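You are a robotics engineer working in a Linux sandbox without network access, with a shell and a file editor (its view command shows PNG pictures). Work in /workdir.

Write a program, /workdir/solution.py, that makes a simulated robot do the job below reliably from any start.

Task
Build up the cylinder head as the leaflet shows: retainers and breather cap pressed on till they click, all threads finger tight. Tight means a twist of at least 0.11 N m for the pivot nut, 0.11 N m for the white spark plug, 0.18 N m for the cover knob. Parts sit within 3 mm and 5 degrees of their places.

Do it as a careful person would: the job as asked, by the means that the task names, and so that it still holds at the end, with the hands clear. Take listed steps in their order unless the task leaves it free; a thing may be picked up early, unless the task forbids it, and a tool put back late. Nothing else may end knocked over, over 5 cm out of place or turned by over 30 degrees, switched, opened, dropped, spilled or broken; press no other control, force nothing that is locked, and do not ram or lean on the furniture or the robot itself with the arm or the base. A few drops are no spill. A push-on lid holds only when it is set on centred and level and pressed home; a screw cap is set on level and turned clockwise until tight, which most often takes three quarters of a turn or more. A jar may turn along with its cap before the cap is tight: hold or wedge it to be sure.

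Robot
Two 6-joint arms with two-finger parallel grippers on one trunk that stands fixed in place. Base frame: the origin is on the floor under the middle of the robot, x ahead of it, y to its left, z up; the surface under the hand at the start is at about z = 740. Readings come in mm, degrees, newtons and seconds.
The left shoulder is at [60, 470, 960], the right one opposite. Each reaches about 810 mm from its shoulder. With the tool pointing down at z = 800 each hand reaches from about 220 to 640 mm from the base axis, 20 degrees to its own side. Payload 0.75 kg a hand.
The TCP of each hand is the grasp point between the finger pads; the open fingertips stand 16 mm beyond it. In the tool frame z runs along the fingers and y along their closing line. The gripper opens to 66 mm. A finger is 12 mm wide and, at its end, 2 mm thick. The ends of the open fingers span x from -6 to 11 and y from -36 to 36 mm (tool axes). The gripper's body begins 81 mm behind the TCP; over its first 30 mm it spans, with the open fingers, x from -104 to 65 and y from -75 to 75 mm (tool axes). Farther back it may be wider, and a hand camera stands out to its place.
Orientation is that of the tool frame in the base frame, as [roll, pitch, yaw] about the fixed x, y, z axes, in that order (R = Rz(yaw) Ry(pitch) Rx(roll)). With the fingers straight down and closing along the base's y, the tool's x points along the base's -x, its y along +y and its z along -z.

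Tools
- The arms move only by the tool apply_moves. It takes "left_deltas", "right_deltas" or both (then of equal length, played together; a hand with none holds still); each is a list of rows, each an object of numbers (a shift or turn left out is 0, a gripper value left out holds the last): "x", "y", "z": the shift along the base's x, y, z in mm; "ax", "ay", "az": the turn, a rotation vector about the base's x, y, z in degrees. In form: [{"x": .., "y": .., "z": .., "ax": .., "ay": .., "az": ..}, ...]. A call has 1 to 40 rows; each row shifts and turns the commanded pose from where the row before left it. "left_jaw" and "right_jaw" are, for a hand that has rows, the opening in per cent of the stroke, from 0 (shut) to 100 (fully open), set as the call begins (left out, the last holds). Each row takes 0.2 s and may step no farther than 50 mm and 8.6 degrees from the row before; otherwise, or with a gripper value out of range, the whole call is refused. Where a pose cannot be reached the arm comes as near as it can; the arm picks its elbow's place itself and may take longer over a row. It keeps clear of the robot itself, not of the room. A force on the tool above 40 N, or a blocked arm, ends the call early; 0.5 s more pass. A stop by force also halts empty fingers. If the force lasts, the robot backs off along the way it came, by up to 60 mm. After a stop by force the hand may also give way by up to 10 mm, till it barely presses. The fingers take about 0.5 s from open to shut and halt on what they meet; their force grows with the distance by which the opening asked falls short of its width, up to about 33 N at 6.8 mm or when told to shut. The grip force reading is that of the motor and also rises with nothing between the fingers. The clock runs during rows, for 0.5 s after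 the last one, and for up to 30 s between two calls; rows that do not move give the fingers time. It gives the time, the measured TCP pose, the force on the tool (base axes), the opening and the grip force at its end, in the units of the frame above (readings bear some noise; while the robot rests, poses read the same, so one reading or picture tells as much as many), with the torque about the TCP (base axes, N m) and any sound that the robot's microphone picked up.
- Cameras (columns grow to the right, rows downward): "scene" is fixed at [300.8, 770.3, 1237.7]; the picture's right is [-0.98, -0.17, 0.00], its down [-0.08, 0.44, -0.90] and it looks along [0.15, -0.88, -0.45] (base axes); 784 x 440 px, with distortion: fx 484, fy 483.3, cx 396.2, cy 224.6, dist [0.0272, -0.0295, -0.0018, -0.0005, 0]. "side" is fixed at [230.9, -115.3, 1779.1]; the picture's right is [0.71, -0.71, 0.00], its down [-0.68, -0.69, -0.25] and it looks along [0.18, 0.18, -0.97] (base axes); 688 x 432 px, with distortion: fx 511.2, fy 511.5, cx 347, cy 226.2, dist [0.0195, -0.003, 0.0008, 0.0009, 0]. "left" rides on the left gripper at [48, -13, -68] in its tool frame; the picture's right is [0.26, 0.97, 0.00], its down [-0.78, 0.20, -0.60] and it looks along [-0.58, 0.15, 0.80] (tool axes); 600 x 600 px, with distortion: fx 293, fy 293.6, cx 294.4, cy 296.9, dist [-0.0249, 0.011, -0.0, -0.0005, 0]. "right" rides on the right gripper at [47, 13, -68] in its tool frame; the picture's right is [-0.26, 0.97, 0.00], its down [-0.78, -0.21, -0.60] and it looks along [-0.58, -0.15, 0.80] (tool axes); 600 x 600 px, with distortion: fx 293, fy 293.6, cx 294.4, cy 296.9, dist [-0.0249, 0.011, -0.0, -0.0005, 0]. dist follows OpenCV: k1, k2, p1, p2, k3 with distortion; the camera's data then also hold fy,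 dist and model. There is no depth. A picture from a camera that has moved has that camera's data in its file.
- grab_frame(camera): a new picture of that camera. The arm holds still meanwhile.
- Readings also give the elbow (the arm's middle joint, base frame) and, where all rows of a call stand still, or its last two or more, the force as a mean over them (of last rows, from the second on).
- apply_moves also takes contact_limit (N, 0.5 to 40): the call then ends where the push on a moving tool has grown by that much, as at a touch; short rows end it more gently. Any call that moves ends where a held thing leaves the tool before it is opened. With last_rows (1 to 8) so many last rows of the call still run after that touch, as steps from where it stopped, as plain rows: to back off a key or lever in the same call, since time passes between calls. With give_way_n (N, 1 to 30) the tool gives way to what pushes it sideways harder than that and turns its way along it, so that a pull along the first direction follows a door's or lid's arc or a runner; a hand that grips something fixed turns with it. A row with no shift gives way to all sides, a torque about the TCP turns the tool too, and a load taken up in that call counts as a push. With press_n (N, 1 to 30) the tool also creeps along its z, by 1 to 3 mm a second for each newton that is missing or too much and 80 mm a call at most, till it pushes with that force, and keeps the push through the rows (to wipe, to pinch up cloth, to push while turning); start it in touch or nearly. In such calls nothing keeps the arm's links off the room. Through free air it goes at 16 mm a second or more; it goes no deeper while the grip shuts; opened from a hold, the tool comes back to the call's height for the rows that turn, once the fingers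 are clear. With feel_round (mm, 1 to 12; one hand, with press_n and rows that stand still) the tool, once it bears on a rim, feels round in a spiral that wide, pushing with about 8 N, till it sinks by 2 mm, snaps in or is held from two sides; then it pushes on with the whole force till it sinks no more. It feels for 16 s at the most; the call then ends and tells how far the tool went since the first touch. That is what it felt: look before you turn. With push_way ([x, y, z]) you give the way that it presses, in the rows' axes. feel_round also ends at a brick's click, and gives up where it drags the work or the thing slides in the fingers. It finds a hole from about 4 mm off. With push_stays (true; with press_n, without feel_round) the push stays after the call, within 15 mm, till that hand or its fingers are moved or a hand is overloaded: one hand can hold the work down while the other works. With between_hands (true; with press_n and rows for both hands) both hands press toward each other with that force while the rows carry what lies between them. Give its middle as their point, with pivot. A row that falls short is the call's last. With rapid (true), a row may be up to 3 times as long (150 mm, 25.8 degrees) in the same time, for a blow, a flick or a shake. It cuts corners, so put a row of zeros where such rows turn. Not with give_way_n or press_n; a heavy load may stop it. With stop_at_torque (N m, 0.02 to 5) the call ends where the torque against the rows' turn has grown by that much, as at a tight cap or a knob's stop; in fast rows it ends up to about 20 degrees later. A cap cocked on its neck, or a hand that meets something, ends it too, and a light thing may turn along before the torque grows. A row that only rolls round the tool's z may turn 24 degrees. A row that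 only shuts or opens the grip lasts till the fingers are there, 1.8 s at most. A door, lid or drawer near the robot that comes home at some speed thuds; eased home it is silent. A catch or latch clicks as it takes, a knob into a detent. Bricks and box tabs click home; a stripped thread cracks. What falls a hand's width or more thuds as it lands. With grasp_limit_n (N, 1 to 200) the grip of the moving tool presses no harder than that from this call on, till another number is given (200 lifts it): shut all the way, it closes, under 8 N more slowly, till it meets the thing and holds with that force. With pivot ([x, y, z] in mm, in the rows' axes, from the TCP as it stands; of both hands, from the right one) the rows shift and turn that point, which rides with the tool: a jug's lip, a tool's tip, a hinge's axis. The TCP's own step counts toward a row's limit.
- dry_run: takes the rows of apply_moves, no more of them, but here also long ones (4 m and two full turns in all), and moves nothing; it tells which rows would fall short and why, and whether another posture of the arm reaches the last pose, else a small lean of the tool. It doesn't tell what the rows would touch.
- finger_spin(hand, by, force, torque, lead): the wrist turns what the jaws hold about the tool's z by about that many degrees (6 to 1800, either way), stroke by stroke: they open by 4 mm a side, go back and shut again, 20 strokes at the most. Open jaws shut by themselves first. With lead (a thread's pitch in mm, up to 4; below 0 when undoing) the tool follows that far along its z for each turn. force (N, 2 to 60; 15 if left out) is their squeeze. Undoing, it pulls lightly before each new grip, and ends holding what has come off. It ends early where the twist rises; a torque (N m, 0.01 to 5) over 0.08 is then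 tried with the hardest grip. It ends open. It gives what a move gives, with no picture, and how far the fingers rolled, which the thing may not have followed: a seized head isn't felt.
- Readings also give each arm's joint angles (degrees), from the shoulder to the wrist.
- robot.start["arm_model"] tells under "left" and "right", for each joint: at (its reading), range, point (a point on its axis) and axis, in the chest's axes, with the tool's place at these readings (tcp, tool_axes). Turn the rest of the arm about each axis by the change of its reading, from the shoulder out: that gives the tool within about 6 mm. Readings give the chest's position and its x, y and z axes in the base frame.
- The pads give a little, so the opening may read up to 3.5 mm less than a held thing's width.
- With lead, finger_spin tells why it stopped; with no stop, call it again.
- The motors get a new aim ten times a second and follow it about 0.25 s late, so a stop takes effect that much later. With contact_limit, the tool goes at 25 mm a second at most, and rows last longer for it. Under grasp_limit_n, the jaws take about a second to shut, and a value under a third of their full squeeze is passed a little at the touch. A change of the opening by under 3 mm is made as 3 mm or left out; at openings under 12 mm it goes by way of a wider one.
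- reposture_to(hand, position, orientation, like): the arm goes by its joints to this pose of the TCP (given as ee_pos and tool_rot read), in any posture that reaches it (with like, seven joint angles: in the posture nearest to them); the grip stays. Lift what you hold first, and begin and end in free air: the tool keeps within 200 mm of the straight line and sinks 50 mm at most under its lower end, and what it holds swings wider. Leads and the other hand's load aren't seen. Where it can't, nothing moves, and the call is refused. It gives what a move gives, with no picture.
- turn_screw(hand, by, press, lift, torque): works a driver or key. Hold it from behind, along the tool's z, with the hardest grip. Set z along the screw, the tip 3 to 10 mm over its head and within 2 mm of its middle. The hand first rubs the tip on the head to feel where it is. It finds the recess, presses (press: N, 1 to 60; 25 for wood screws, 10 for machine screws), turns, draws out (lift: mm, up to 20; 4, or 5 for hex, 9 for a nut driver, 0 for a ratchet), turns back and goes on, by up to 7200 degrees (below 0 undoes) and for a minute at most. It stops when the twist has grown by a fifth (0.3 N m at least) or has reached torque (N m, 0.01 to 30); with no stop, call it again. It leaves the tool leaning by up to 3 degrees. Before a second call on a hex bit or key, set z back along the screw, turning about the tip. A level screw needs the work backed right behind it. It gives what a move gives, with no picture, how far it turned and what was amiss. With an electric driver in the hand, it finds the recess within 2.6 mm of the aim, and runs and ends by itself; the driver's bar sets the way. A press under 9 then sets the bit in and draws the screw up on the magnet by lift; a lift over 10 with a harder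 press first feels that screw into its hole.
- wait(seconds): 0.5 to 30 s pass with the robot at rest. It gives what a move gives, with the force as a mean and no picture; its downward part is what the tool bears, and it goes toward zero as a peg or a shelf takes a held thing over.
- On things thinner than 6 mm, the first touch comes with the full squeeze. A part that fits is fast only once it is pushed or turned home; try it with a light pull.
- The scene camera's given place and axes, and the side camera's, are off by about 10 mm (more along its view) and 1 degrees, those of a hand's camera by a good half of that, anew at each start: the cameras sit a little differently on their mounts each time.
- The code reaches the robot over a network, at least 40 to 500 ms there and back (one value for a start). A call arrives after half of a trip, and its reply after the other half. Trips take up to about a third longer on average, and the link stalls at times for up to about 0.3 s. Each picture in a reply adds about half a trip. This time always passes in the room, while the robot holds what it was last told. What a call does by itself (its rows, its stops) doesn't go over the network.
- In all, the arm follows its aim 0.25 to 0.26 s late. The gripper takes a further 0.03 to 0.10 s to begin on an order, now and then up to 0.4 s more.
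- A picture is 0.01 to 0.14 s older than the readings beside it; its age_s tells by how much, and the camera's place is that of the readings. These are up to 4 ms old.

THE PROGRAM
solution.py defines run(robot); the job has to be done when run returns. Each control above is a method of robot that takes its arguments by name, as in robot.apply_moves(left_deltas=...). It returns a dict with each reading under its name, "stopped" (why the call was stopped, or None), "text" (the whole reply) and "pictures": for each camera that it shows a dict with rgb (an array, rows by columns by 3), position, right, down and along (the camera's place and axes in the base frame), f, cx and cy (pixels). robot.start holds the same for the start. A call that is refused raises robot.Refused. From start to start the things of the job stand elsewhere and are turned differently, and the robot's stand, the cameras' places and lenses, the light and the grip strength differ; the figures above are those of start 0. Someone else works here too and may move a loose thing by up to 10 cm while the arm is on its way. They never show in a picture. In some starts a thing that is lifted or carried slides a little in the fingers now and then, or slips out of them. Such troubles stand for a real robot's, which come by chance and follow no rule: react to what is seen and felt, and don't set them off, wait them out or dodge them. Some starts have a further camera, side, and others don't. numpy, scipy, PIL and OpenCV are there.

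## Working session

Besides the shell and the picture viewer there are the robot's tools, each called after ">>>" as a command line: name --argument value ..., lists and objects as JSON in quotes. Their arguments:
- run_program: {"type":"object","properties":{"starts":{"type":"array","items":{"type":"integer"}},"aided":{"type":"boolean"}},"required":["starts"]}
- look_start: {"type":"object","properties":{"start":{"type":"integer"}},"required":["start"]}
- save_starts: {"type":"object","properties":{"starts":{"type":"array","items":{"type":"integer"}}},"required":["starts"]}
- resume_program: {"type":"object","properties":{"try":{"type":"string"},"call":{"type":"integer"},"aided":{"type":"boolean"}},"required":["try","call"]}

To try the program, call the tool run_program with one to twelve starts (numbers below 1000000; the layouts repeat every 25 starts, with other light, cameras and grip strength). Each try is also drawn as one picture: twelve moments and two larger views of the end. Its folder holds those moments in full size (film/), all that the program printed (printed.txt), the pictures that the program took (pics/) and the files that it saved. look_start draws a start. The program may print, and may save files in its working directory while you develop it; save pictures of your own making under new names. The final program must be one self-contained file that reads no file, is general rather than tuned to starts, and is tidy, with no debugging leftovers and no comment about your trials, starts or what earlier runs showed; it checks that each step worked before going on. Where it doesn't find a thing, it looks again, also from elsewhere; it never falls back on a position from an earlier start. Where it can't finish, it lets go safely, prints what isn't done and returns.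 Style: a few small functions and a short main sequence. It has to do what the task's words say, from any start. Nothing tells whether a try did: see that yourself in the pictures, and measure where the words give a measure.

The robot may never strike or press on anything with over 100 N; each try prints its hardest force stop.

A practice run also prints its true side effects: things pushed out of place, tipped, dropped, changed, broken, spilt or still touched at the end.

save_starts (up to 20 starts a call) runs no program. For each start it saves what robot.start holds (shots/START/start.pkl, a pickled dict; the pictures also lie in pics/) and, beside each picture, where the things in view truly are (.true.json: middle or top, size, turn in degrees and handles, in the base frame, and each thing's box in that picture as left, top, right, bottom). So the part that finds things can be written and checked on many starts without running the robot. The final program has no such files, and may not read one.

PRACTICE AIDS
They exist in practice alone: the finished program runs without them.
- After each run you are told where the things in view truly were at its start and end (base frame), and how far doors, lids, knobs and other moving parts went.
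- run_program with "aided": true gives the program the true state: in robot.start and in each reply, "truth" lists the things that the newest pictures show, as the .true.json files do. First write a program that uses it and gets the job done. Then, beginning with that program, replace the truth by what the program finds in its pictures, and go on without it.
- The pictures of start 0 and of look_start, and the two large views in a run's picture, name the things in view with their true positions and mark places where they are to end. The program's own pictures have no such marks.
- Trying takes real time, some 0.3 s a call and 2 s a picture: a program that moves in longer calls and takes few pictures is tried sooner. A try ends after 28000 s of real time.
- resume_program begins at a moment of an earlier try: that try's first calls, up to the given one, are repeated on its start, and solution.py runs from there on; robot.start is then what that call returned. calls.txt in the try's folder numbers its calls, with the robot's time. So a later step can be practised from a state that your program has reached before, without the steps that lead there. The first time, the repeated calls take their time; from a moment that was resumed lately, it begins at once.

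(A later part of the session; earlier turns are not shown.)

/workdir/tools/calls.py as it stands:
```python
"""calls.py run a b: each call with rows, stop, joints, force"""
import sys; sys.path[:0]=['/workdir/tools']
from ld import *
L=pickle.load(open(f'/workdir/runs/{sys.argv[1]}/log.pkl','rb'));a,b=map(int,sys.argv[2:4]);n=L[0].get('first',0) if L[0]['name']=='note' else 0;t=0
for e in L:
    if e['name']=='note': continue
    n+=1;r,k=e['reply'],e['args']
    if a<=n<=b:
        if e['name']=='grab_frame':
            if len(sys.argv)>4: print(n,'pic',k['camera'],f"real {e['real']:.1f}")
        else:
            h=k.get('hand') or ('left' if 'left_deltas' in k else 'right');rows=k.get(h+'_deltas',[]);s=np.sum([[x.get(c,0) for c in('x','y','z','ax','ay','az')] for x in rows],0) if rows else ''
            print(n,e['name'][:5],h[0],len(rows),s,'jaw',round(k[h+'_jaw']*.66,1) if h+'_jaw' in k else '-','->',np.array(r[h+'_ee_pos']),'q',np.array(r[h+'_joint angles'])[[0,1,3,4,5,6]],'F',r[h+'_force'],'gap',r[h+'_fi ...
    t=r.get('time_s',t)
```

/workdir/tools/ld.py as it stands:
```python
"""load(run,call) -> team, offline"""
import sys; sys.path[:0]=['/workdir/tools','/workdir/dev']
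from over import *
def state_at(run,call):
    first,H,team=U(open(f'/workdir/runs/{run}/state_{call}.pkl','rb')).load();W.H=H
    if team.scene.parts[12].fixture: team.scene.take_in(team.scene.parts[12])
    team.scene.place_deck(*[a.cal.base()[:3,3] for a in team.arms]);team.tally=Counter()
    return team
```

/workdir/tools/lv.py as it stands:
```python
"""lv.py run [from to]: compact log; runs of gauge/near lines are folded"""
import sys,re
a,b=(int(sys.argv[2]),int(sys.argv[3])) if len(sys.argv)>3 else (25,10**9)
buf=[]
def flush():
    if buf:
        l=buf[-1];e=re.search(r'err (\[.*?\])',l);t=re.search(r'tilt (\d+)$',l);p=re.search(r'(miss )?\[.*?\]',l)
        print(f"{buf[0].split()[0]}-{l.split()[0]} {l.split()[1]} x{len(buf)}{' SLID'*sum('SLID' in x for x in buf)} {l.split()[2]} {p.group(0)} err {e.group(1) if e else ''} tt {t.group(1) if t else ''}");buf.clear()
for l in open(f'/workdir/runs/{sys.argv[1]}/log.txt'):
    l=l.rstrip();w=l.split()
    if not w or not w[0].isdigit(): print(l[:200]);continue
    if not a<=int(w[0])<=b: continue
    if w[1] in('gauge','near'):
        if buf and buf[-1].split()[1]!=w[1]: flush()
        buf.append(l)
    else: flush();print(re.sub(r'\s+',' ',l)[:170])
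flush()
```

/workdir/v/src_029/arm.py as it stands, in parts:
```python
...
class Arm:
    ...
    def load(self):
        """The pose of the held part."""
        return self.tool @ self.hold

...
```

```bash
cd /workdir; python3 tools/lv.py 029_start168 1387 1560 | cut -c1-190
```

```text
1387 tight [ 18.7 0. 107.8] tilt 0.2 yaw 89 0.80 True |true [ 18. -0.7 148. ] err [ 0.7 0.8 -2.2] yaw -160 tilt 0
1387 == cap#14 placed=False t=2350 real=5766 cpu=417
1387 plan cap right cost 77 lean 117 w 17.5 gap 26.17328713628433 final False tilt 36
1390 confirm [ 112.8 -194.6 8. ] tilt 86.5 yaw -120 0.60 |true [ 120.2 -182.9 10. ] err [-1.4 -1.3 -1.3] yaw -120 tilt 90
1392-1404 near x7 0.83 miss [-2.7  1.4  1.3] err [-1.5 -1.2 -0.3] tt 90
1407-1407 gauge x1 0.82/1 [ 101.1 -189.    50.5] err [-0.4 -1.6 -0.6] tt 97
1407 == cap#14 placed=False t=2378 real=5826 cpu=424
1409-1419 gauge x6 0.84/1 [-170.2  100.5   12.2] err [ 3.   5.3 -1.6] tt 92
1419 lower -1 0 3.59
1422 aside [-170.1 101.1 8.6] tilt 90.0 yaw 120 0.60 |true [-162.8 101.2 14. ] err [ 3.1 5.9 -5.4] yaw 44 tilt 92
1422 == cap#14 placed=False t=2402 real=5869 cpu=431
1422 plan cap left cost 30 lean 45 w 17.5 gap 29.547523086789976 final True tilt 45
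1425 confirm [-169. 97. 10.3] tilt 94.1 yaw 28 0.57 |true [-159.8 99.2 9. ] err [1.3 3.4 0.4] yaw 28 tilt 90
1427-1429 near x2 0.92 miss [-1.1  0.2  0.2] err [1.5 3.6 0.4] tt 90
1432-1432 gauge x1 0.89/1 [-170.9   98.5   45.8] err [ 1.4  3.9 -1.1] tt 90
1432 == cap#14 placed=False t=2422 real=5902 cpu=435
1433 watch right [ 41.9 -205.9 111.4]
1436-1457 gauge x8 0.78/2 [ 46.9  -0.4 165.1] err [ 0.9  0.  -0.9] tt 1
1457 lower 4.0 0 7.37
1460-1460 gauge x1 0.74/2 [ 47.1   0.3 159.9] err [ 1.3  0.9 -2.1] tt 3
1460 lower 6.37 2.5 2.15
1463-1463 gauge x1 0.65/2 [ 47.5   0.1 157.7] err [ 1.6  0.6 -1.3] tt 2
1463 lower 0 2.5 -0.05
1468 inspect 0.87 True [ 47.6 -0.1 158.7] tilt 3.0 yaw 1 |true [ 46. -0.2 171. ] err [ 1. 0.1 -0.3] yaw -54 tilt 0
1468 == cap#14 placed=True t=2458 real=5984 cpu=444
1477 press [ 46.3 -0.8 190.2] roll -45.2 F [5.7, -2.5, 13.2] T [-0.22, -0.3, -0.08] gap 0.0 12
1478 press [ 45.2 -0. 190.2] roll -45.2 F [2.2, 2.2, 15.8] T [-0.31, -0.34, -0.14] gap 0.0 17
1479 press [ 45.1 0.1 190.1] roll -45.2 F [4.9, -0.5, 20.7] T [-0.21, -0.24, -0.12] gap 0.0 22
1480 press [ 45.2 0.2 189.9] roll -45.1 F [10.6, -8.2, 27.9] T [-0.26, -0.29, -0.15] gap 0.0 27
1481 press [ 43.8 1.2 189.7] roll -45.2 F [2.2, 3.6, 25.3] T [-0.5, -0.47, -0.17] gap 0.0 31
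1483 !! SETBACK cap the breather cap does not click F [-2.7, 1.4, -3.6] T [-0.08, -0.03, 0.08] gap 0.0
1485 == cap#14 placed=True t=2486 real=6036 cpu=446
1493 press [ 46.3 -0. 190.4] roll -45.2 F [2.0, 1.8, 12.2] T [-0.21, -0.33, -0.1] gap 0.0 12
1494 press [ 46.3 0.1 190.1] roll -45.2 F [9.0, -10.6, 21.3] T [0.07, 0.09, 0.05] gap 0.0 17
1495 press [ 46.3 0. 190. ] roll -45.3 F [13.7, -13.3, 26.5] T [0.17, 0.0, -0.01] gap 0.0 22
1496 press [ 46.2 0.3 189.8] roll -45.2 F [2.5, 1.6, 25.3] T [-0.31, -0.3, -0.07] gap 0.0 27
1497 press [ 46. 0.5 189.8] roll -45.2 F [0.2, 7.0, 26.3] T [-0.63, -0.42, -0.05] gap 0.0 31
1499 !! SETBACK cap the breather cap does not click F [-10.9, 12.7, -3.0] T [0.0, -0.09, 0.02] gap 0.0
1502 == cap#14 placed=True t=2505 real=6082 cpu=448
1510 press [ 45.9 -0.3 190.3] roll -45.4 F [9.4, -8.6, 14.2] T [-0.15, -0.32, -0.17] gap 0.0 12
1511 press [ 45.6 0.2 190.1] roll -45.4 F [5.2, -2.7, 18.0] T [-0.06, -0.11, 0.04] gap 0.0 17
1512 press [ 45.2 0.2 190.1] roll -45.5 F [5.7, -3.3, 21.3] T [-0.11, -0.2, -0.08] gap 0.0 22
1513 press [ 45.3 0.3 189.9] roll -45.4 F [11.1, -8.8, 29.1] T [0.03, -0.03, 0.08] gap 0.0 27
1514 press [ 45.2 0.1 189.8] roll -45.4 F [10.5, -8.2, 30.0] T [-0.32, -0.3, -0.08] gap 0.0 31
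1516 !! SETBACK cap the breather cap does not click F [1.2, -3.1, -3.5] T [-0.07, -0.1, 0.09] gap 0.0
1519 == cap#14 placed=True t=2524 real=6126 cpu=450
1528 press [ 47.5 -0.8 191.1] roll -0.3 F [-1.5, -2.6, 12.8] T [0.39, -0.21, 0.0] gap 0.0 12
1529 press [ 47.1 -1.5 191.3] roll -0.4 F [0.4, -0.8, 19.0] T [0.35, -0.2, 0.04] gap 0.0 17
1530 press [ 46.9 -1.7 191.4] roll -0.4 F [9.8, 8.1, 26.8] T [0.08, -0.07, 0.01] gap 0.0 22
1531 press [ 46.9 -2. 191.3] roll -0.3 F [4.3, 2.2, 31.7] T [0.28, -0.18, 0.02] gap 0.0 27
1532 press [ 46. -3.1 191.7] roll -0.5 F [-1.9, -4.7, 25.8] T [0.67, -0.53, -0.04] gap 0.0 31
1535 !! SETBACK cap the breather cap does not click F [3.1, 3.5, -2.5] T [0.16, -0.05, -0.09] gap 0.0
1538 == cap#14 placed=True t=2553 real=6182 cpu=452
1547 press [ 47.4 -1.8 191.4] roll -3.0 F [4.2, -4.2, 12.6] T [-0.22, -0.07, -0.09] gap 0.0 12
1548 press [ 47. -1.5 191.1] roll -2.9 F [-0.4, 1.8, 15.4] T [-0.27, -0.15, 0.0] gap 0.0 17
1549 press [ 46.7 -1.1 191. ] roll -3.0 F [-0.7, -0.6, 19.3] T [-0.31, -0.02, -0.11] gap 0.0 22
1550 press [ 46.8 -1.1 190.9] roll -3.2 F [14.3, -18.3, 31.1] T [0.01, 0.32, 0.07] gap 0.0 27
1552 !! SETBACK cap stopped in row 2 (left hand): the force on the tool passed its limit at 40 N (the readings are from after the F [7.6, -8.2, 2.4] T [0.14, 0.09, -0.1] 
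1553 == cap#14 placed=True t=2576 real=6227 cpu=455
1560 press [ 48.4 -2.4 191.1] roll -3.3 F [-2.4, 4.8, 11.7] T [-0.18, -0.11, 0.02] gap 0.0 12
```

```bash
cd /workdir; grep -n "def take_in" -A14 src/find.py; python3 tools/lv.py 029_start154 960 1000 | cut -c1-190; python3 tools/lv.py 029_start154 1262 1400 | grep -v " 17$\| 22$\| 27$" | cut -c1-170
```

```text
360:    def take_in(self, cover):
361-        """Once the cover is on, the cameras go by it, and what goes into it follows it."""
362-        self.fixtures, cover.fixture = fixtures(cover.bodies(), [apply(cover.pose, rim) for rim in cover.kind.rims]), True
363-        for part in self.parts[self.parts.index(cover) + 1:]:
364-            part.goal = pose((cover.pose @ inv(cover.goal) @ part.goal)[:3, 3])
365-
366-    def place_leaflet(self, pictures):
367-        for picture in pictures:
368-            picture.blind = moved(picture.hands + self.fixtures.solids, inv(picture.pose))
369-            study(picture, self.fixtures.solids + self.furniture)
370-        found = find_leaflet(pictures)
371-        if found is not None:
372-            self.stand, self.leaflet_found = apply(found, STAND), True
373-
374-    def leads(self, kind, pictures, places, least):
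962-977 gauge x6 0.86/2 [ 20.2   0.4 106. ] err [-0.4 -2.1 -0.5] tt 1
977 lower -1.5 0 3.02
980-980 gauge x1 0.88/2 [ 19.8   0.3 105.8] err [-0.4 -2.2 -0.7] tt 0
980 lower 2.02 2.5 3.17
983-983 gauge x1 0.85/2 [ 19.3   0.6 105.6] err [ 0.2 -1.8 -0.9] tt 0
983 lower 2.17 5.0 3.04
986-986 gauge x1 0.85/2 [ 18.1  -2.  102. ] err [ 0.2 -1.4 -1.5] tt 1
986 lower 2.04 7.5 -1.43
991 inspect 0.93 True [ 18.4 -2. 101.3] tilt 0.4 yaw 0 |true [ 18.1 -0.7 135. ] err [ 0.2 -1.1 -1.2] yaw -3 tilt 0
991 == knob#13 placed=False t=1745 real=4052 cpu=434
991 plan knob right cost 37 lean 108 w 26.0 gap 38.001722092687444 final False tilt 29
994 weak look right 0.5
994 !! SETBACK knob the cover knob does not lie as was thought F [-9.1, -2.7, 1.8] T [-0.07, 0.11, 0.1] gap 66.0
996 == knob#13 placed=False t=1766 real=4078 cpu=439
1262 !! SETBACK cap the breather cap does not click F [-11.3, -6.5, -3.5] T [0.05, -0.1, 0.06] gap 0.0
1265 == cap#14 placed=True t=2174 real=5072 cpu=491
1273 press [ 47.1 -4.9 187. ] roll 94.9 F [3.1, 0.3, 15.4] T [-0.11, 0.08, 0.05] gap 0.0 12
1278 !! SETBACK cap stopped in row 2 (right hand): the force on the tool passed its limit at 40 N (the readings are from after the F [-3.5, -2.7, -1.3] T [0.11, -0.05, 0.
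1279 == cap#14 placed=True t=2193 real=5109 cpu=492
1288 press [ 46.7 -4.7 186.8] roll 95.1 F [-2.4, -2.5, 11.4] T [-0.03, -0.04, 0.07] gap 0.0 12
1292 press [ 46.7 -4.6 186.4] roll 95.1 F [1.0, -1.7, 30.2] T [-0.04, 0.11, 0.03] gap 0.0 31
1294 !! SETBACK cap the breather cap does not click F [-13.2, -9.0, -4.6] T [0.08, -0.09, -0.04] gap 0.0
1296 == cap#14 placed=True t=2209 real=5143 cpu=493
1304 press [ 48.3 -1.9 187.9] roll 35.5 F [-0.1, -0.6, 11.7] T [0.07, -0.05, 0.04] gap 0.0 12
1308 press [ 48.3 -1.8 187.5] roll 35.4 F [9.9, 5.5, 31.4] T [-0.18, 0.23, 0.07] gap 0.0 31
1310 !! SETBACK cap the breather cap does not click F [0.5, 1.1, -3.1] T [0.03, -0.05, -0.09] gap 0.0
1312 == cap#14 placed=True t=2225 real=5178 cpu=494
1318 press [ 46.3 0.5 186.8] roll -59.8 F [5.3, 5.3, 17.3] T [-0.09, 0.15, -0.06] gap 0.0 12
1323 !! SETBACK cap stopped in row 2 (right hand): the force on the tool passed its limit at 40 N (the readings are from after the F [-4.1, -2.8, -1.1] T [0.03, 0.04, 0.0
1324 == cap#14 placed=True t=2240 real=5214 cpu=495
1331 press [ 48.8 -1.7 188.2] roll 19.7 F [3.4, 1.0, 14.5] T [0.01, -0.08, 0.02] gap 0.0 12
1335 press [ 48.6 -1.8 187.8] roll 19.5 F [4.8, 2.5, 31.4] T [0.02, 0.09, 0.01] gap 0.0 31
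1337 !! SETBACK cap the breather cap does not click F [1.7, 1.7, -3.5] T [0.08, -0.01, -0.06] gap 0.0
1339 == cap#14 placed=True t=2257 real=5255 cpu=497
1347 press [ 46.3 -2.9 188.9] roll 36.9 F [3.0, -0.8, 14.2] T [0.02, -0.3, 0.16] gap 0.0 12
1351 press [ 45.2 -3.4 188.5] roll 36.7 F [17.3, 10.6, 29.0] T [-0.1, -0.25, 0.0] gap 0.0 31
1353 !! SETBACK cap the breather cap does not click F [-0.3, 1.1, -4.3] T [0.09, -0.1, -0.04] gap 0.0
1355 == cap#14 placed=True t=2274 real=5298 cpu=499
1361 press [ 47.3 -5.2 186.7] roll 95.4 F [1.8, -1.0, 15.0] T [-0.07, -0.04, 0.06] gap 0.0 12
1365 press [ 47.4 -5.4 186.2] roll 95.4 F [-2.5, -4.4, 30.6] T [0.2, -0.03, 0.08] gap 0.0 31
1367 !! SETBACK cap the breather cap does not click F [-13.4, -9.6, -3.8] T [0.1, -0.05, -0.05] gap 0.0
1368 == cap#14 placed=True t=2290 real=5335 cpu=501
1376 press [ 46.5 -5.2 187. ] roll 110.3 F [7.0, 5.0, 16.3] T [-0.13, 0.08, 0.0] gap 0.0 12
1380 press [ 46.7 -5.1 186.6] roll 110.5 F [3.2, -0.6, 32.3] T [-0.08, 0.11, 0.04] gap 0.0 31
1382 !! SETBACK cap the breather cap does not click F [-14.5, -9.6, -4.2] T [0.11, -0.03, -0.07] gap 0.0
1383 == cap#14 placed=True t=2305 real=5371 cpu=503
1389 press [ 48.3 -1.1 188.6] roll 22.3 F [7.7, 4.2, 14.9] T [-0.17, 0.04, 0.11] gap 0.0 12
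1393 press [ 48.2 -1.2 188. ] roll 22.5 F [17.5, 8.8, 32.5] T [-0.11, 0.04, 0.04] gap 0.0 31
1395 !! SETBACK cap the breather cap does not click F [-1.0, 1.1, -4.5] T [0.07, -0.12, -0.09] gap 0.0
1398 END t=2326 real=5413 not done: ['cap']
```

```bash
cd /workdir; cat src/arm.py
```

```text
from find import *

# ---------------------------------------------------------------- moving and looking

SLACK = np.array([0.22, 0.6, 0.42, 0.08, 0.05, 0.17])
STIFFNESS = np.array([43, 265, 227, 10, 37, 10])
JOG = np.array([0, 0, 0, 0, 0, 3])  # a brief roll makes the arm take up the smallest of steps
PAD = np.array([3.5, 0, 10])


class Setback(Exception):
    """A step went otherwise than planned."""


def sag(q):
    return np.array([0, -norm(forward(q)[:2, 3]) / 445, -0.6 * np.sin(np.radians(q[1] + q[2])), 0, 0, 0])


def slab(profile, half_width):
    return np.array([(x, y, z) for x, z in profile for y in (-half_width, half_width)], float)


HOUSING = Shape([slab([(-19, -81), (19, -81), (-19, -106), (19, -106)], 76),
                 slab([(19, -84), (54, -81), (65, -92), (54, -103), (19, -100)], 26),
                 slab([(-32, -100), (32, -100), (-32, -225), (32, -225)], 32),
                 slab([(-32, -122), (-102, -104), (-120, -132), (-32, -160)], 27)], step=9)
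BODY = np.vstack([HOUSING.corners, HOUSING.rows[:, :3], HOUSING.skin[HOUSING.skin[:, 5] > -0.5, :3]])
FINGER_RINGS = np.array([fingers(0, length)[0][4:] for length in (0, 0.15, 0.3, 0.5, 0.75, 1, 1.3, 1.6, 1.9, 2.2)])
FINGER = np.vstack([*FINGER_RINGS, *(FINGER_RINGS + np.roll(FINGER_RINGS, 1, 1)) / 2])


def finger_points(gap):
    """Points all over both fingers, tips first, for one gap or for each of several."""
    one = FINGER + np.multiply.outer(gap, [Y / 2])
    return np.stack([one, one * (1, -1, 1)], -2).reshape(*np.shape(gap), -1, 3)


def away(tool):
    """The steepest way up that passes between the fingers."""
    return unit(Z - tool[2, 1] * tool[:3, 1])


def raised(q, rise):
    """Joints with the wrist that much higher, and drawn in where the reach ends."""
    tool = forward(q)
    wrist = tool[:3, 3] - HAND * tool[:3, 2] + rise * Z
    out = norm(wrist[:2])
    wrist[:2] *= min(out - 0.25 * rise, np.sqrt(max(590 ** 2 - wrist[2] ** 2, 0))) / out
    high = inverse(pose(wrist + HAND * tool[:3, 2], tool[:3, :3]))
    return np.r_[high[:3], q[3], np.clip(q[4] + (q - high)[1:3].sum() * (abs(q[3]) < 45), *LIMITS[4]), q[5]]


def rows_needed(first, last):
    """How many even steps of the joints keep each step of the tool within a row's limits."""
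    marks = [forward(q) for q in np.linspace(first, last, 7)]
    ways = [inv(a) @ b for a, b in zip(marks, marks[1:])]
    return max(np.abs(last - first).sum() / 14, *(6 * max(norm(way[:3, 3]) / 38, norm(turn_vector(way)) / 6.8) for way in ways))


class Arm:
    """One arm and its camera. Poses are in the work frame; `hold` is that of the held part in the tool's."""

    def __init__(self, robot, side):
        self.robot, self.side, start = robot, side, robot.start
        self.shoulder = np.round(np.add(start["chest position"], start["arm_model"][side]["point"][1]))
        self.held, self.parked, self.clicks, self.whim, self.sight = None, False, 0, np.zeros(6), 1
        self.read(start)
        self.aim, self.bias, self.command = self.q, np.zeros(6), None
        self.mount = inv(pose(self.shoulder) @ forward(self.q)) @ Picture(start["pictures"][side]).pose

    def set_out(self, work, scene, mate):
        self.scene, self.mate, self.cal = scene, mate, Calibration(pose(-self.shoulder) @ work, self.mount)
        self.anchor()

    def read(self, reply):
        roll, pitch, yaw = reply[self.side + "_tool_rot"]
        q = inverse(pose(reply[self.side + "_ee_pos"] - self.shoulder, turn(yaw * Z) @ turn(pitch * Y) @ turn(roll * X)))
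        told = np.array(reply[self.side + "_joint angles"])[[0, 1, 3, 4, 5, 6]]
        told = told * ((-1, 1, 1, -1, 1, -1) if self.side == "left" else 1)
        self.q = told if np.abs(q - told).max() > 0.5 else q
        self.gap, self.reply = reply[self.side + "_finger_gap"], reply
        self.listen(reply)

    def listen(self, reply):
        heard = str(reply.get("heard"))
        self.clicks += heard.count("snap") + heard.count("click") - heard.count("pop")

    @property
    def tool(self):
        return self.cal.tool(self.q)

    @property
    def load(self):
        """The pose of the held part."""
        return self.tool @ self.hold

    def bodies(self):
        """The corners of the fingers, the pieces of the hand and the forearm."""
        tool, upper = self.tool, self.cal.base() @ pose(rotation=turn(self.q[0] * Z) @ turn((self.q[1] + BEND) * Y))
        forearm = np.vstack([post(38, -38, 38, sides=6) + end for end in (apply(upper, UPPER * Z), apply(tool, -HAND * Z))])
        return [apply(tool, corners) for corners in (*fingers(self.gap, 2.2, 0.5), *HOUSING.bodies)] + [forearm]

    def joints(self, tools):
        """The readings at which the tool truly has these poses."""
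        return inverse(inv(self.cal.base()) @ tools) - self.cal.offset()

    def spare(self, tools):
        """How much farther than to these poses the arm could stretch."""
        return UPPER + FORE - norm(tools[:, :3, 3] - HAND * tools[:, :3, 2] - self.cal.base()[:3, 3], axis=1)

    def call(self, name, **arguments):
        try:
            self.read(getattr(self.robot, name)(**arguments))
        except self.robot.Refused as refusal:
            raise Setback(str(refusal)) from None
        return self.reply["stopped"]

    def anchor(self):
        """Moves are relative to a commanded pose that no reading shows; this sets it to a known one."""
        self.aim, self.command = self.q, forward(self.q + sag(self.q) + self.bias)
        turns = Rotation.from_matrix(self.command[:3, :3]).as_euler("xyz", degrees=True)
        self.call("reposture_to", hand=self.side, position=list(self.command[:3, 3] + self.shoulder),
                  orientation=list(turns), like=self.reply[self.side + "_joint angles"])

    def move(self, path, pace=1.0, pause=0, rest=1, jaw=None, push=np.zeros(6), learn=0.4, **options):
        """Run through joint targets, leading each joint by its friction's slack, and at last by `push`.

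        The share `learn` of what the joints then fall short is put down to sag and not to a touch.
        """
        start, here, aims = self.q, self.q, [self.aim]
        for n, q in enumerate(path):
            q = q + push * (n == len(path) - 1)
            first, last = aims[-1], q + np.sign(q - here) * (np.abs(q - here) > 0.04) * SLACK
            count = int(rows_needed(first, last) / pace) + 1
            aims += [first + (last - first) * (k + 1) / count for k in range(count)]
            here = q
        if len(path) and np.abs(aims[-1] - aims[-2]).max() < 2 and learn:
            aims.insert(-1, aims[-1] + JOG)
        poses = [self.command] + [forward(q + sag(q) + self.bias) for q in aims[1:]]
        steps = [np.r_[(b - a)[:3, 3], turn_vector(b @ inv(a))] for a, b in zip(poses, poses[1:])]
        rows = [{}] * pause + [dict(zip(("x", "y", "z", "ax", "ay", "az"), map(float, row))) for row in steps] + [{}] * rest
        if jaw is not None:
            options[self.side + "_jaw"] = float(np.clip(100 * jaw / STROKE, 0, 100))
        if pace > 1:
            options["rapid"] = True
        for k in range(0, len(rows), 40):
            if stop := self.call("apply_moves", **{self.side + "_deltas": rows[k:k + 40]}, **options):
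                self.anchor()
                raise Setback(stop)
        self.aim, self.command = aims[-1], poses[-1]
        stirred = np.where(np.abs(self.q - start) > 0.05, 1, 0.5)
        self.bias = np.clip(self.bias + learn * stirred * np.clip(here - self.q, -1, 1), -1, 1)

    def grip(self, gap):
        self.move([], rest=3, jaw=gap, learn=0)

    def relax(self):
        """Stop pressing on whatever the hand touches."""
        if (np.abs(self.aim - self.q) - SLACK).max() > 0.3:
            self.move([self.q], learn=0)

    def lean_on(self, force, point):
        """How far each joint must be aimed beyond its place for a point of the tool to push with this force."""
        here = apply(self.tool, point)
        levers = [(apply(self.cal.tool(self.q + np.degrees(1e-3) * e), point) - here) for e in np.eye(6)]
        return np.degrees(np.array(levers) @ force / STIFFNESS)

    def steer(self, goal, point=PAD, leeway=1.0):
        """Joint targets that bring a point of the tool to its place, sparing the large, sticky joints."""
        def miss(q):
            tool = self.cal.tool(q)
            return np.r_[apply(tool, point) - apply(goal, point), turn_vector(tool @ inv(goal))] / (0.2, 0.2, leeway / 2, 0.6, 0.6, 0.6)

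        exact, options = self.through([goal], point)[0], []
        rate = np.transpose([(miss(exact + 0.1 * e) - miss(exact)) * 10 for e in np.eye(6)])
        for large in itertools.product((False, True), repeat=3):
            free = np.r_[large, True, True, True]
            q = np.where(free, exact, self.q)
            q[free] -= np.linalg.solve(rate[:, free].T @ rate[:, free] + np.eye(free.sum()) / 4, rate[:, free].T @ rate @ (q - exact))
            options.append((norm(rate @ (q - exact)) ** 2 + free @ (5, 2, 8, 0, 0, 0), q))
        return min(options, key=lambda option: option[0])[1]

    def through(self, tools, point=PAD):
        """Joint targets for these poses; where a joint ends or would swing round, the tool leans a little about the point."""
        def miss(q):
            now = self.cal.tool(q)
            return np.r_[apply(now - tool, point), turn_vector(now @ inv(tool)), (q - path[-1]) / 25]

        path = [self.q.clip(*LIMITS.T)]
        for tool, q in zip(tools, self.joints(np.array(tools))):
            if not allowed(q) or np.abs(q - path[-1]).max() > 50:
                q = least_squares(miss, path[-1], bounds=LIMITS.T, max_nfev=30).x
                if norm(miss(q)[:6]) > 6:
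                    raise Setback("a pose is out of reach")
            path.append(q)
        return np.array(path[1:])

    def line(self, goal):
        """Joint targets along the straight way to a pose."""
        start = self.tool
        shift, spin = (goal - start)[:3, 3], turn_vector(goal @ inv(start))
        count = int(max(norm(shift) / 20, norm(spin) / 6)) + 1
        return self.through([pose(start[:3, 3] + t * shift, turn(t * spin) @ start[:3, :3]) for t in np.arange(1, count + 1) / count])

    def reach(self, goal, point=PAD, leeway=1.0, **options):
        """Go straight to a pose, with care for where that point of the tool ends."""
        self.move([*self.line(goal)[:-1], self.steer(goal, point, leeway)], **options)

    def rise(self, height):
        """Up from the work, making sure that the hand does get there."""
        goal = lifted(self.tool, height, Z if self.held else away(self.tool))
        for _ in range(3):
            self.move(self.line(goal) if allowed(self.joints(goal)) else [raised(self.q, height)], learn=0.6)
            if (goal - self.tool)[2, 3] < 8:
                return
        raise Setback("the hand does not come free")

    def travel(self, goal, jaw=None):
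        """Go to joint angles by the lowest way that keeps clear of the room and of the other arm."""
        goal, points = goal.clip(*LIMITS.T), np.vstack([BODY, finger_points(self.gap if jaw is None else jaw)])
        if self.held:
            points = np.vstack([points, apply(self.hold, np.vstack([self.held.kind.hull, self.held.kind.hull[::4] * Z]))])
        solids = self.scene.obstacles(self.held) + [faces(body) for body in self.mate.bodies()]

        def room(q):
            return depth_outside(solids, apply(self.cal.tool(q), points)).min()

        for caution in (1, 0.4, 0.1):
            if room(self.q) < 5 / caution:
                self.rise(40)
            need = caution * max(1, min(22, room(self.q) - 3, room(goal) - 3))
            for up, down in sorted(itertools.product((0, 40, 80, 130, 190, 260), repeat=2), key=sum):
                path = [raised(self.q, up)] * (up > 0) + [raised(goal, down)] * (down > 0) + [goal]
                legs = zip([self.q] + path, path)
                if all(room(a + t * (b - a)) > need for a, b in legs for t in np.linspace(1, 0, int(np.abs(b - a).max() / 2) + 2)):
                    return self.move(path, pause=3 * (jaw is not None and abs(jaw - self.gap) > 3), jaw=jaw, rest=2, learn=0.2)
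        raise Setback("there is no free way")

    def park(self):
        self.travel(np.array([-10 * np.sign(self.shoulder[1]), -25, 125, 0, 70, 0]))
        self.parked = True

    def wake(self):
        self.cal.loosen(2 * self.parked)
        self.parked = False

    def snap(self):
        reply = self.robot.grab_frame(camera=self.side)
        picture = Picture(reply["pictures"][self.side])
        self.listen(reply)
        q = inverse(pose(-self.shoulder) @ picture.pose @ inv(self.mount))
        if np.abs(q - self.q).max() < 2:
            self.q = q
        self.cal.travel(self.q)
        return picture

    def orient(self, picture):
        """Correct the calibration from the fixtures in a picture; where they fit poorly, the board may have shifted."""
        def frame_of(state):
            return inv(self.cal.tool(self.q, state) @ self.cal.seat(state))

        loose = copy.copy(self.cal)
        self.cal.loosen(0.1)
        share = self.cal.learn(picture, self.scene.fixtures, frame_of)
        if share < np.clip(self.sight - 0.08, 0.5, 0.65):
            loose.loosen(8)
            if (other := loose.learn(picture, self.scene.fixtures, frame_of)) > max(0.62, share + 0.1):
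                self.cal, share = loose, other
        self.sight = picture.share = share

    def frame(self, picture):
        """Note in a picture where the camera and the hands are."""
        if self.held:
            self.held.pose = self.load
        bodies = self.bodies()[:2] + ([] if self.mate.parked else self.mate.bodies())
        picture.pose, picture.hands = self.tool @ self.cal.seat(), [faces(body) for body in bodies]

    def look(self, part=None, fit_fingers=False):
        """A picture for seeing that part; its pose is fitted to the fixtures in it."""
        picture = self.snap()
        if fit_fingers:
            self.cal.learn(picture, finger_outline(self.gap), lambda state: inv(self.cal.seat(state)), 0.82)
        self.frame(picture)
        picture.blind = moved(picture.hands + self.scene.part_solids(), inv(picture.pose))
        self.orient(picture)
        self.frame(picture)
        self.scene.screen(picture, part)
        note("look", self, picture, part)  # dev
        return picture

    def looks(self, part):
        """That picture, and the other hand's too if it is watching."""
        pictures = [arm.look(part) for arm in (self, self.mate) if not arm.parked]
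        return pictures[:1] + [picture for picture in pictures[1:] if picture.share > 0.5]
```

```bash
cd /workdir; cat dev/rec.py; cat > tools/heard.py <<'E'
import sys,pickle,numpy as np
for run in sys.argv[2:]:
    log=pickle.load(open(f'/workdir/runs/{run}/log.pkl','rb'));n=0;last=None
    for e in log:
        if e['name']=='note': continue
        n+=1;r=e['reply']
        if r.get('heard'): print(run,n,e['name'],r['heard'])
        t=r.get('truth');t=t['things'] if isinstance(t,dict) else (t or [])
        if e['name']=='grab_frame':
            for x in t:
                if sys.argv[1] in x['name']:
                    cur=(round(x['centre'][2],1),x['tilt'])
                    if cur!=last and 900<x['centre'][2]<925: print('   ',n,x['centre'],x['tilt'])
                    last=cur
E
python3 tools/heard.py breather 029_start154 029_start168 029_start152 029_start155 029_start161| cut -c1-150
```

```text
import pickle,time
class Rec:
    """Wraps the robot and logs every call."""
    def __init__(s,robot): s._r=robot;s.start=robot.start;s.Refused=robot.Refused;s.log=[];s.truth=robot.start.get('truth')
    def __getattr__(s,name):
        f=getattr(s._r,name)
        def call(**k):
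            t=time.time();r=f(**k)
            s.log.append(dict(name=name,args=k,real=time.time()-t,reply={a:b for a,b in r.items() if a!='pictures'}));return r
        return call
    def note(s,**k): s.log.append(dict(name='note',**k))
    def save(s): pickle.dump(s.log,open('log.pkl','wb'))
029_start154 154 apply_moves snap
029_start154 218 apply_moves snap
029_start154 236 apply_moves thud
    1160 [507.0, -167.0, 924.0] 1
    1168 [506.0, -168.0, 921.0] 0
029_start154 1175 apply_moves snap
    1187 [507.0, -168.0, 920.0] 0
029_start168 338 apply_moves snap
029_start168 413 apply_moves snap
    1459 [499.0, 1.0, 924.0] 2
    1460 [499.0, 1.0, 924.0] 3
    1462 [499.0, 1.0, 921.0] 2
    1467 [499.0, 1.0, 921.0] 0
029_start168 1474 apply_moves snap
029_start152 150 apply_moves snap
029_start152 191 apply_moves snap
    992 [469.0, -220.0, 922.0] 2
    996 [469.0, -220.0, 921.0] 0
029_start152 1011 apply_moves snap
029_start155 113 apply_moves snap
029_start155 153 apply_moves snap
    1020 [498.0, -153.0, 923.0] 1
    1028 [498.0, -154.0, 921.0] 0
029_start155 1041 apply_moves snap
029_start161 113 apply_moves snap
029_start161 203 apply_moves snap
    1247 [454.0, -199.0, 921.0] 0
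029_start161 1255 apply_moves snap
```

```bash
cd /workdir; cat tools/near.py; python3 tools/calls.py 029_start171 100 113 | cut -c1-220; ls runs/029_start171/pics | head -80 | tr '\n' ' '
```

```text
"""near.py KIND crop scale cols run:call...: crops round the true part of that kind (nearest the camera), no overlay"""
import sys; sys.path[:0]=['/workdir/tools']
from ld import *
k=globals()[sys.argv[1]];crop,sc,cols=int(sys.argv[2]),float(sys.argv[3]),int(sys.argv[4]);EE={};ims=[]
for a in sys.argv[5:]:
    if ':' in a: run,a=a.split(':')
    E=EE[run]=EE.get(run) or entries(run);e=E[int(a)];p=picture(e)
    F=e['tool']@e['hold'] if e['held']==k.name else min((f for n,f in e['parts'] if n==k.name),key=lambda f:norm(f[:3,3]-p.pose[:3,3]))
    c=p.pixels(apply(inv(p.pose)@F,k.middle));u,v=np.clip(c-crop/2,0,600-crop).astype(int)
    im=cv2.resize((255*(p.rgb[v:v+crop,u:u+crop,::-1]/255.)**.7).astype(np.uint8),None,fx=sc,fy=sc,interpolation=cv2.INTER_CUBIC)[::-1,::-1].copy();cv2.putText(im,a,(4,14),0,.5,(0,255,255));ims.append(im)
ims+=[ims[0]*0]*(-len(ims)%cols);cv2.imwrite('/workdir/v/a.png',np.vstack([np.hstack(ims[k:k+cols]) for k in range(0,len(ims),cols)]))
101 apply l 4 [  3.1  10.  -37.2   0.6   0.4   0.6] jaw 32.9 -> [514.4  32.5 787.5] q [ 50.7  61.8  44.  -24.9  62.3  50. ] F [1.0, -2.5, 3.3] gap 33.1 dt 2.4/6.3  
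103 apply l 3 [  0.5  -0.6 -14.9   0.3  -1.   -0. ] jaw - -> [518.   35.2 774.1] q [ 50.7  63.2  44.3 -26.8  60.9  51.2] F [-3.6, 4.0, 5.2] gap 33.1 dt 1.5/4.3  
105 apply l 3 [-0.9 -0.3 -0.7 -0.3  0.2  0.2] jaw - -> [517.8  35.  774. ] q [ 50.7  63.2  44.3 -26.7  60.9  50.9] F [-4.6, 7.4, 5.2] gap 33.1 dt 1.4/8.3  
107 apply l 3 [-0.2  0.3 -0.6 -0.1  0.1  0.3] jaw - -> [518.   34.4 774.7] q [ 50.7  63.3  44.  -26.6  61.   51.5] F [-7.5, 9.7, 6.7] gap 33.1 dt 1.3/6.5  
109 apply l 3 [-0.6  0.2 -1.3  0.3  0.3 -0.3] jaw - -> [518.   34.2 774.3] q [ 50.7  63.3  44.  -26.6  61.   50.9] F [-3.8, 5.9, 7.5] gap 33.1 dt 1.4/4.5  
111 apply l 3 [0 0 0 0 0 0] jaw 0.0 -> [525.8  46.8 775.6] q [ 49.5  63.3  43.7 -26.5  62.3  51.4] F [-12.4, 17.9, 11.2] gap 0.0 dt 1.7/6.2  
112 apply l 2 [10.4 10.1 14.1  0.1 -0.4  1.5] jaw - -> [525.1  47.8 775.5] q [ 49.4  63.2  43.7 -26.3  62.6  51.5] F [3.8, -5.0, 2.4] gap 0.0 dt 1.0/4.2  
113 apply l 3 [0 0 0 0 0 0] jaw 8.0 -> [524.6  47.3 775.4] q [ 49.5  63.2  43.8 -26.2  62.6  51.5] F [2.8, -4.5, 0.6] gap 7.9 dt 1.3/4.8  
000_left.json 000_left.png 000_right.json 000_right.png 000_scene.json 000_scene.png 000_side.json 000_side.png 003_left.json 003_left.png 004_right.json 004_right.png 008_left.json 008_left.png 011_left.json 011_left.png 013_left.json 013_left.png 016_left.json 016_left.png 020_right.json 020_right.png 022_right.json 022_right.png 025_right.json 025_right.png 027_right.json 027_right.png 030_right.json 030_right.png 033_right.json 033_right.png 035_right.json 035_right.png 037_right.json 037_right.png 041_right.json 041_right.png 043_right.json 043_right.png 046_right.json 046_right.png 048_right.json 048_right.png 050_right.json 050_right.png 052_right.json 052_right.png 055_right.json 055_right.png 059_right.json 059_right.png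 063_left.json 063_left.png 066_left.json 066_left.png 068_left.json 068_left.png 071_left.json 071_left.png 074_left.json 074_left.png 076_left.json 076_left.png 078_left.json 078_left.png 086_right.json 086_right.png 088_right.json 088_right.png 090_right.json 090_right.png 092_right.json 092_right.png 096_right.json 096_right.png 098_right.json 098_right.png 1000_left.json 1000_left.png 
```

```bash
cd /workdir; python3 tools/near.py RETAINER 110 3 4 029_start171:100 102 104 110 148 150 152 154 157 161 163 164 170 176 179 180
```

```text
(no output)
```

View /workdir/v/a.png

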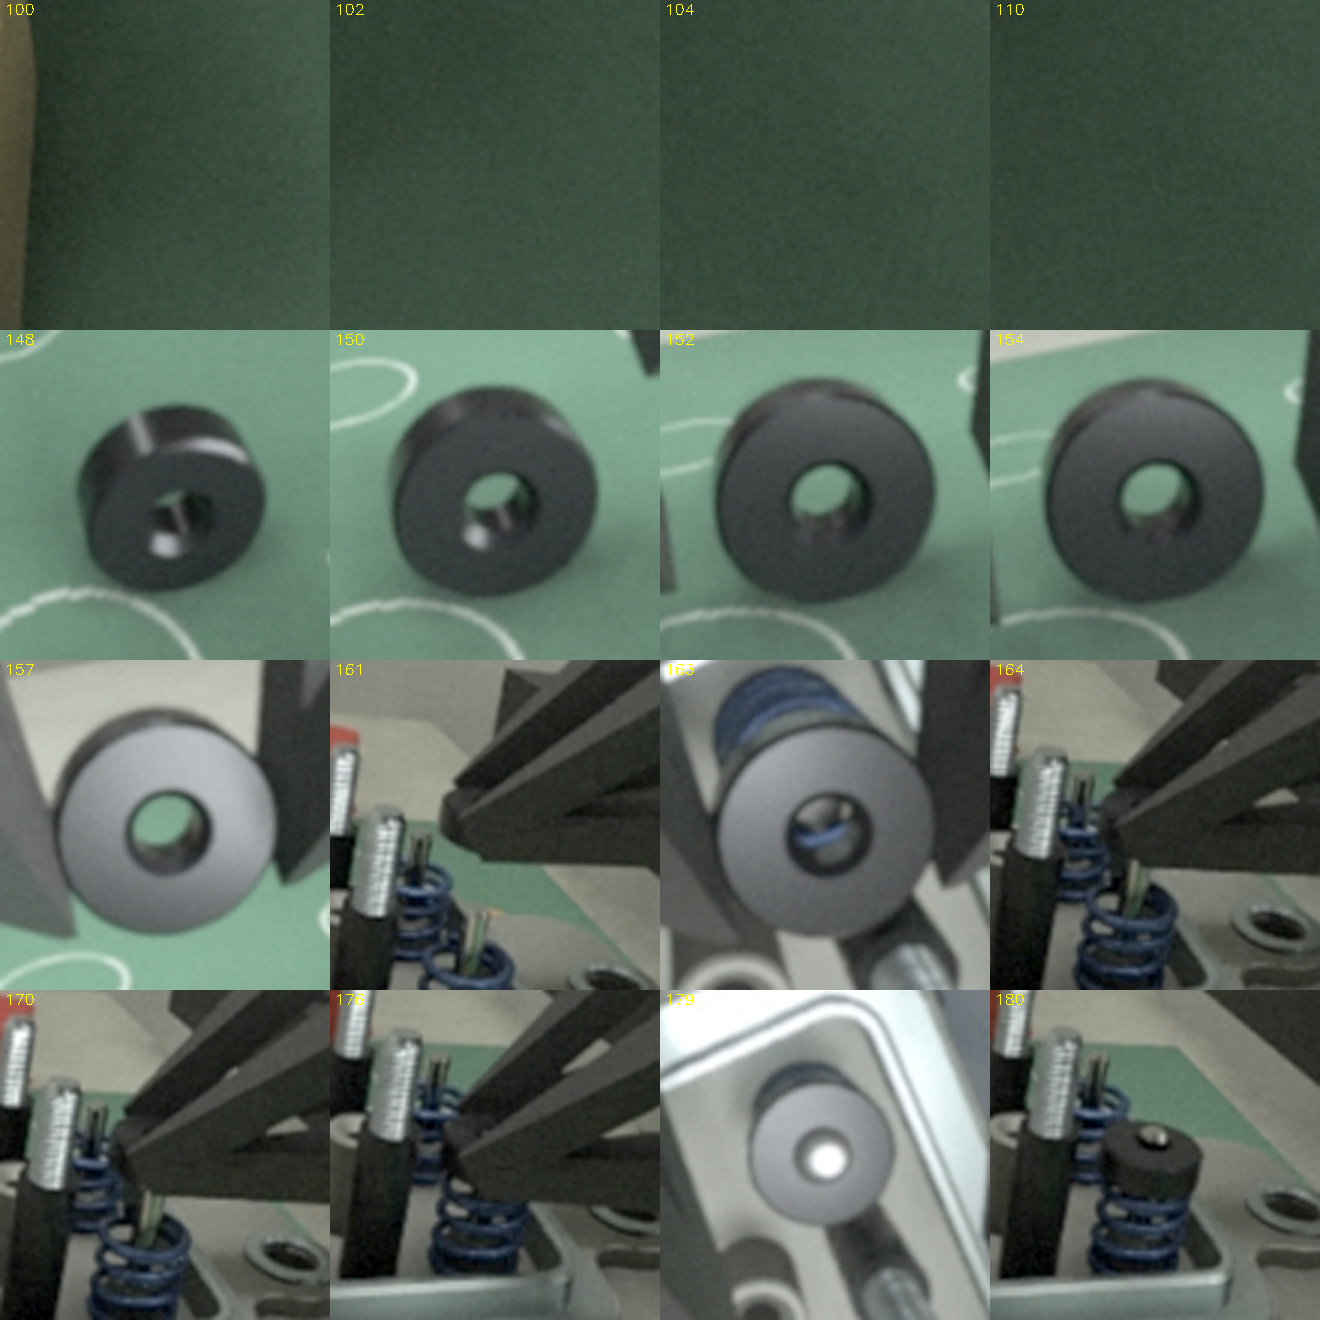

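```bash
cd /workdir; awk '$1>=379 && $1<=423' runs/029_start171/log.txt | cut -c1-150; grep -n "def entries" -A8 tools/ld.py
```

```text
379 == retainer#3 placed=False t=566 real=1653 cpu=136
379  plan retainer left cost 27 lean 36 w 20 gap 32.3829002166649 final True tilt 36
382  confirm [ 33.7 124.5   6.7] tilt 180.0 yaw -74 0.55 |true [ 34. 125.   4.] err [-0.3 -0.5 -0.6] yaw -156 tilt 0
384   near 0.96 miss [ 1.5 -0.4 -0.9] |true [ 34. 125.   4.] err [ 0.4 -0.7 -0.6] yaw -156 tilt 0
386   near 0.98 miss [ 0.6 -0.7 -0.3] |true [ 34. 125.   4.] err [ 0.7 -0.8 -0.6] yaw -156 tilt 0
389   gauge 1.00/1  [ 33.2 124.2  35.2] tilt 0.8 yaw -33 dhold [0. 0. 0.] [0. 0. 0.] gap 19.1 |true [ 33. 124.  39.] err [ 0.3  0.1 -0.4] yaw -157 til
389 == retainer#3 placed=False t=586 real=1688 cpu=139
390   watch right [  34.6 -176.2  154. ]
393   gauge 0.94/2  [ -4.4 -19.2 149.9] tilt 0.6 yaw -60 dhold [ 0. -0.  0.] [0. 0. 0.] gap 19.1 |true [ -4. -19. 153.] err [-0.4 -0.2  0.3] yaw 176 t
396   gauge 0.92/2  [ -3.4 -19.7 134.7] tilt 0.5 yaw -60 dhold [0. 0. 0.] [0. 0. 0.] gap 19.1 |true [ -3. -20. 138.] err [-0.4  0.3  0. ] yaw 176 tilt
399   gauge 0.89/2  [ -3.  -20.1 129.4] tilt 0.7 yaw -60 dhold [0. 0. 0.] [0. 0. 0.] gap 19.1 |true [ -3. -21. 133.] err [ 0.   0.9 -0.3] yaw 176 tilt
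399   lower 4.2 0 9.76
402   gauge 0.89/2  [ -4.4 -18.7 125.8] tilt 1.0 yaw -60 dhold [0. 0. 0.] [0. 0. 0.] gap 19.1 |true [ -5. -19. 130.] err [ 0.6  0.3 -0.8] yaw 176 tilt
402   lower 8.76 2.5 6.17
405   gauge 0.90/2  [ -4.5 -19.  119.1] tilt 0.9 yaw -60 dhold [0. 0. 0.] [0. 0. 0.] gap 19.1 |true [ -5. -19. 123.] err [ 0.5 -0.1 -0.6] yaw 176 tilt
405   lower 0 2.5 -0.57
410  inspect 0.89 True [ -4.5 -19.5 119.2] tilt 0.4 yaw -60 |true [ -5. -20. 123.] err [ 0.5  0.5 -0.4] yaw 176 tilt 0
410 == retainer#3 placed=True t=606 real=1754 cpu=143
421   press [ -6.7 -17.8 131.7] roll -110.6 F [2.3, 3.2, 16.4] T [0.21, -0.28, 0.0] gap 13.0  snap 12
423 == rod#4 placed=False t=625 real=1788 cpu=144
423  plan rod right cost 10 lean 27 w 6.5 gap 18.87929903611541 final True tilt 27
```

```bash
cd /workdir; python3 tools/near.py RETAINER 110 4 3 029_start171:386 389 392 157 163 179 409 410 180
```

```text
(no output)
```

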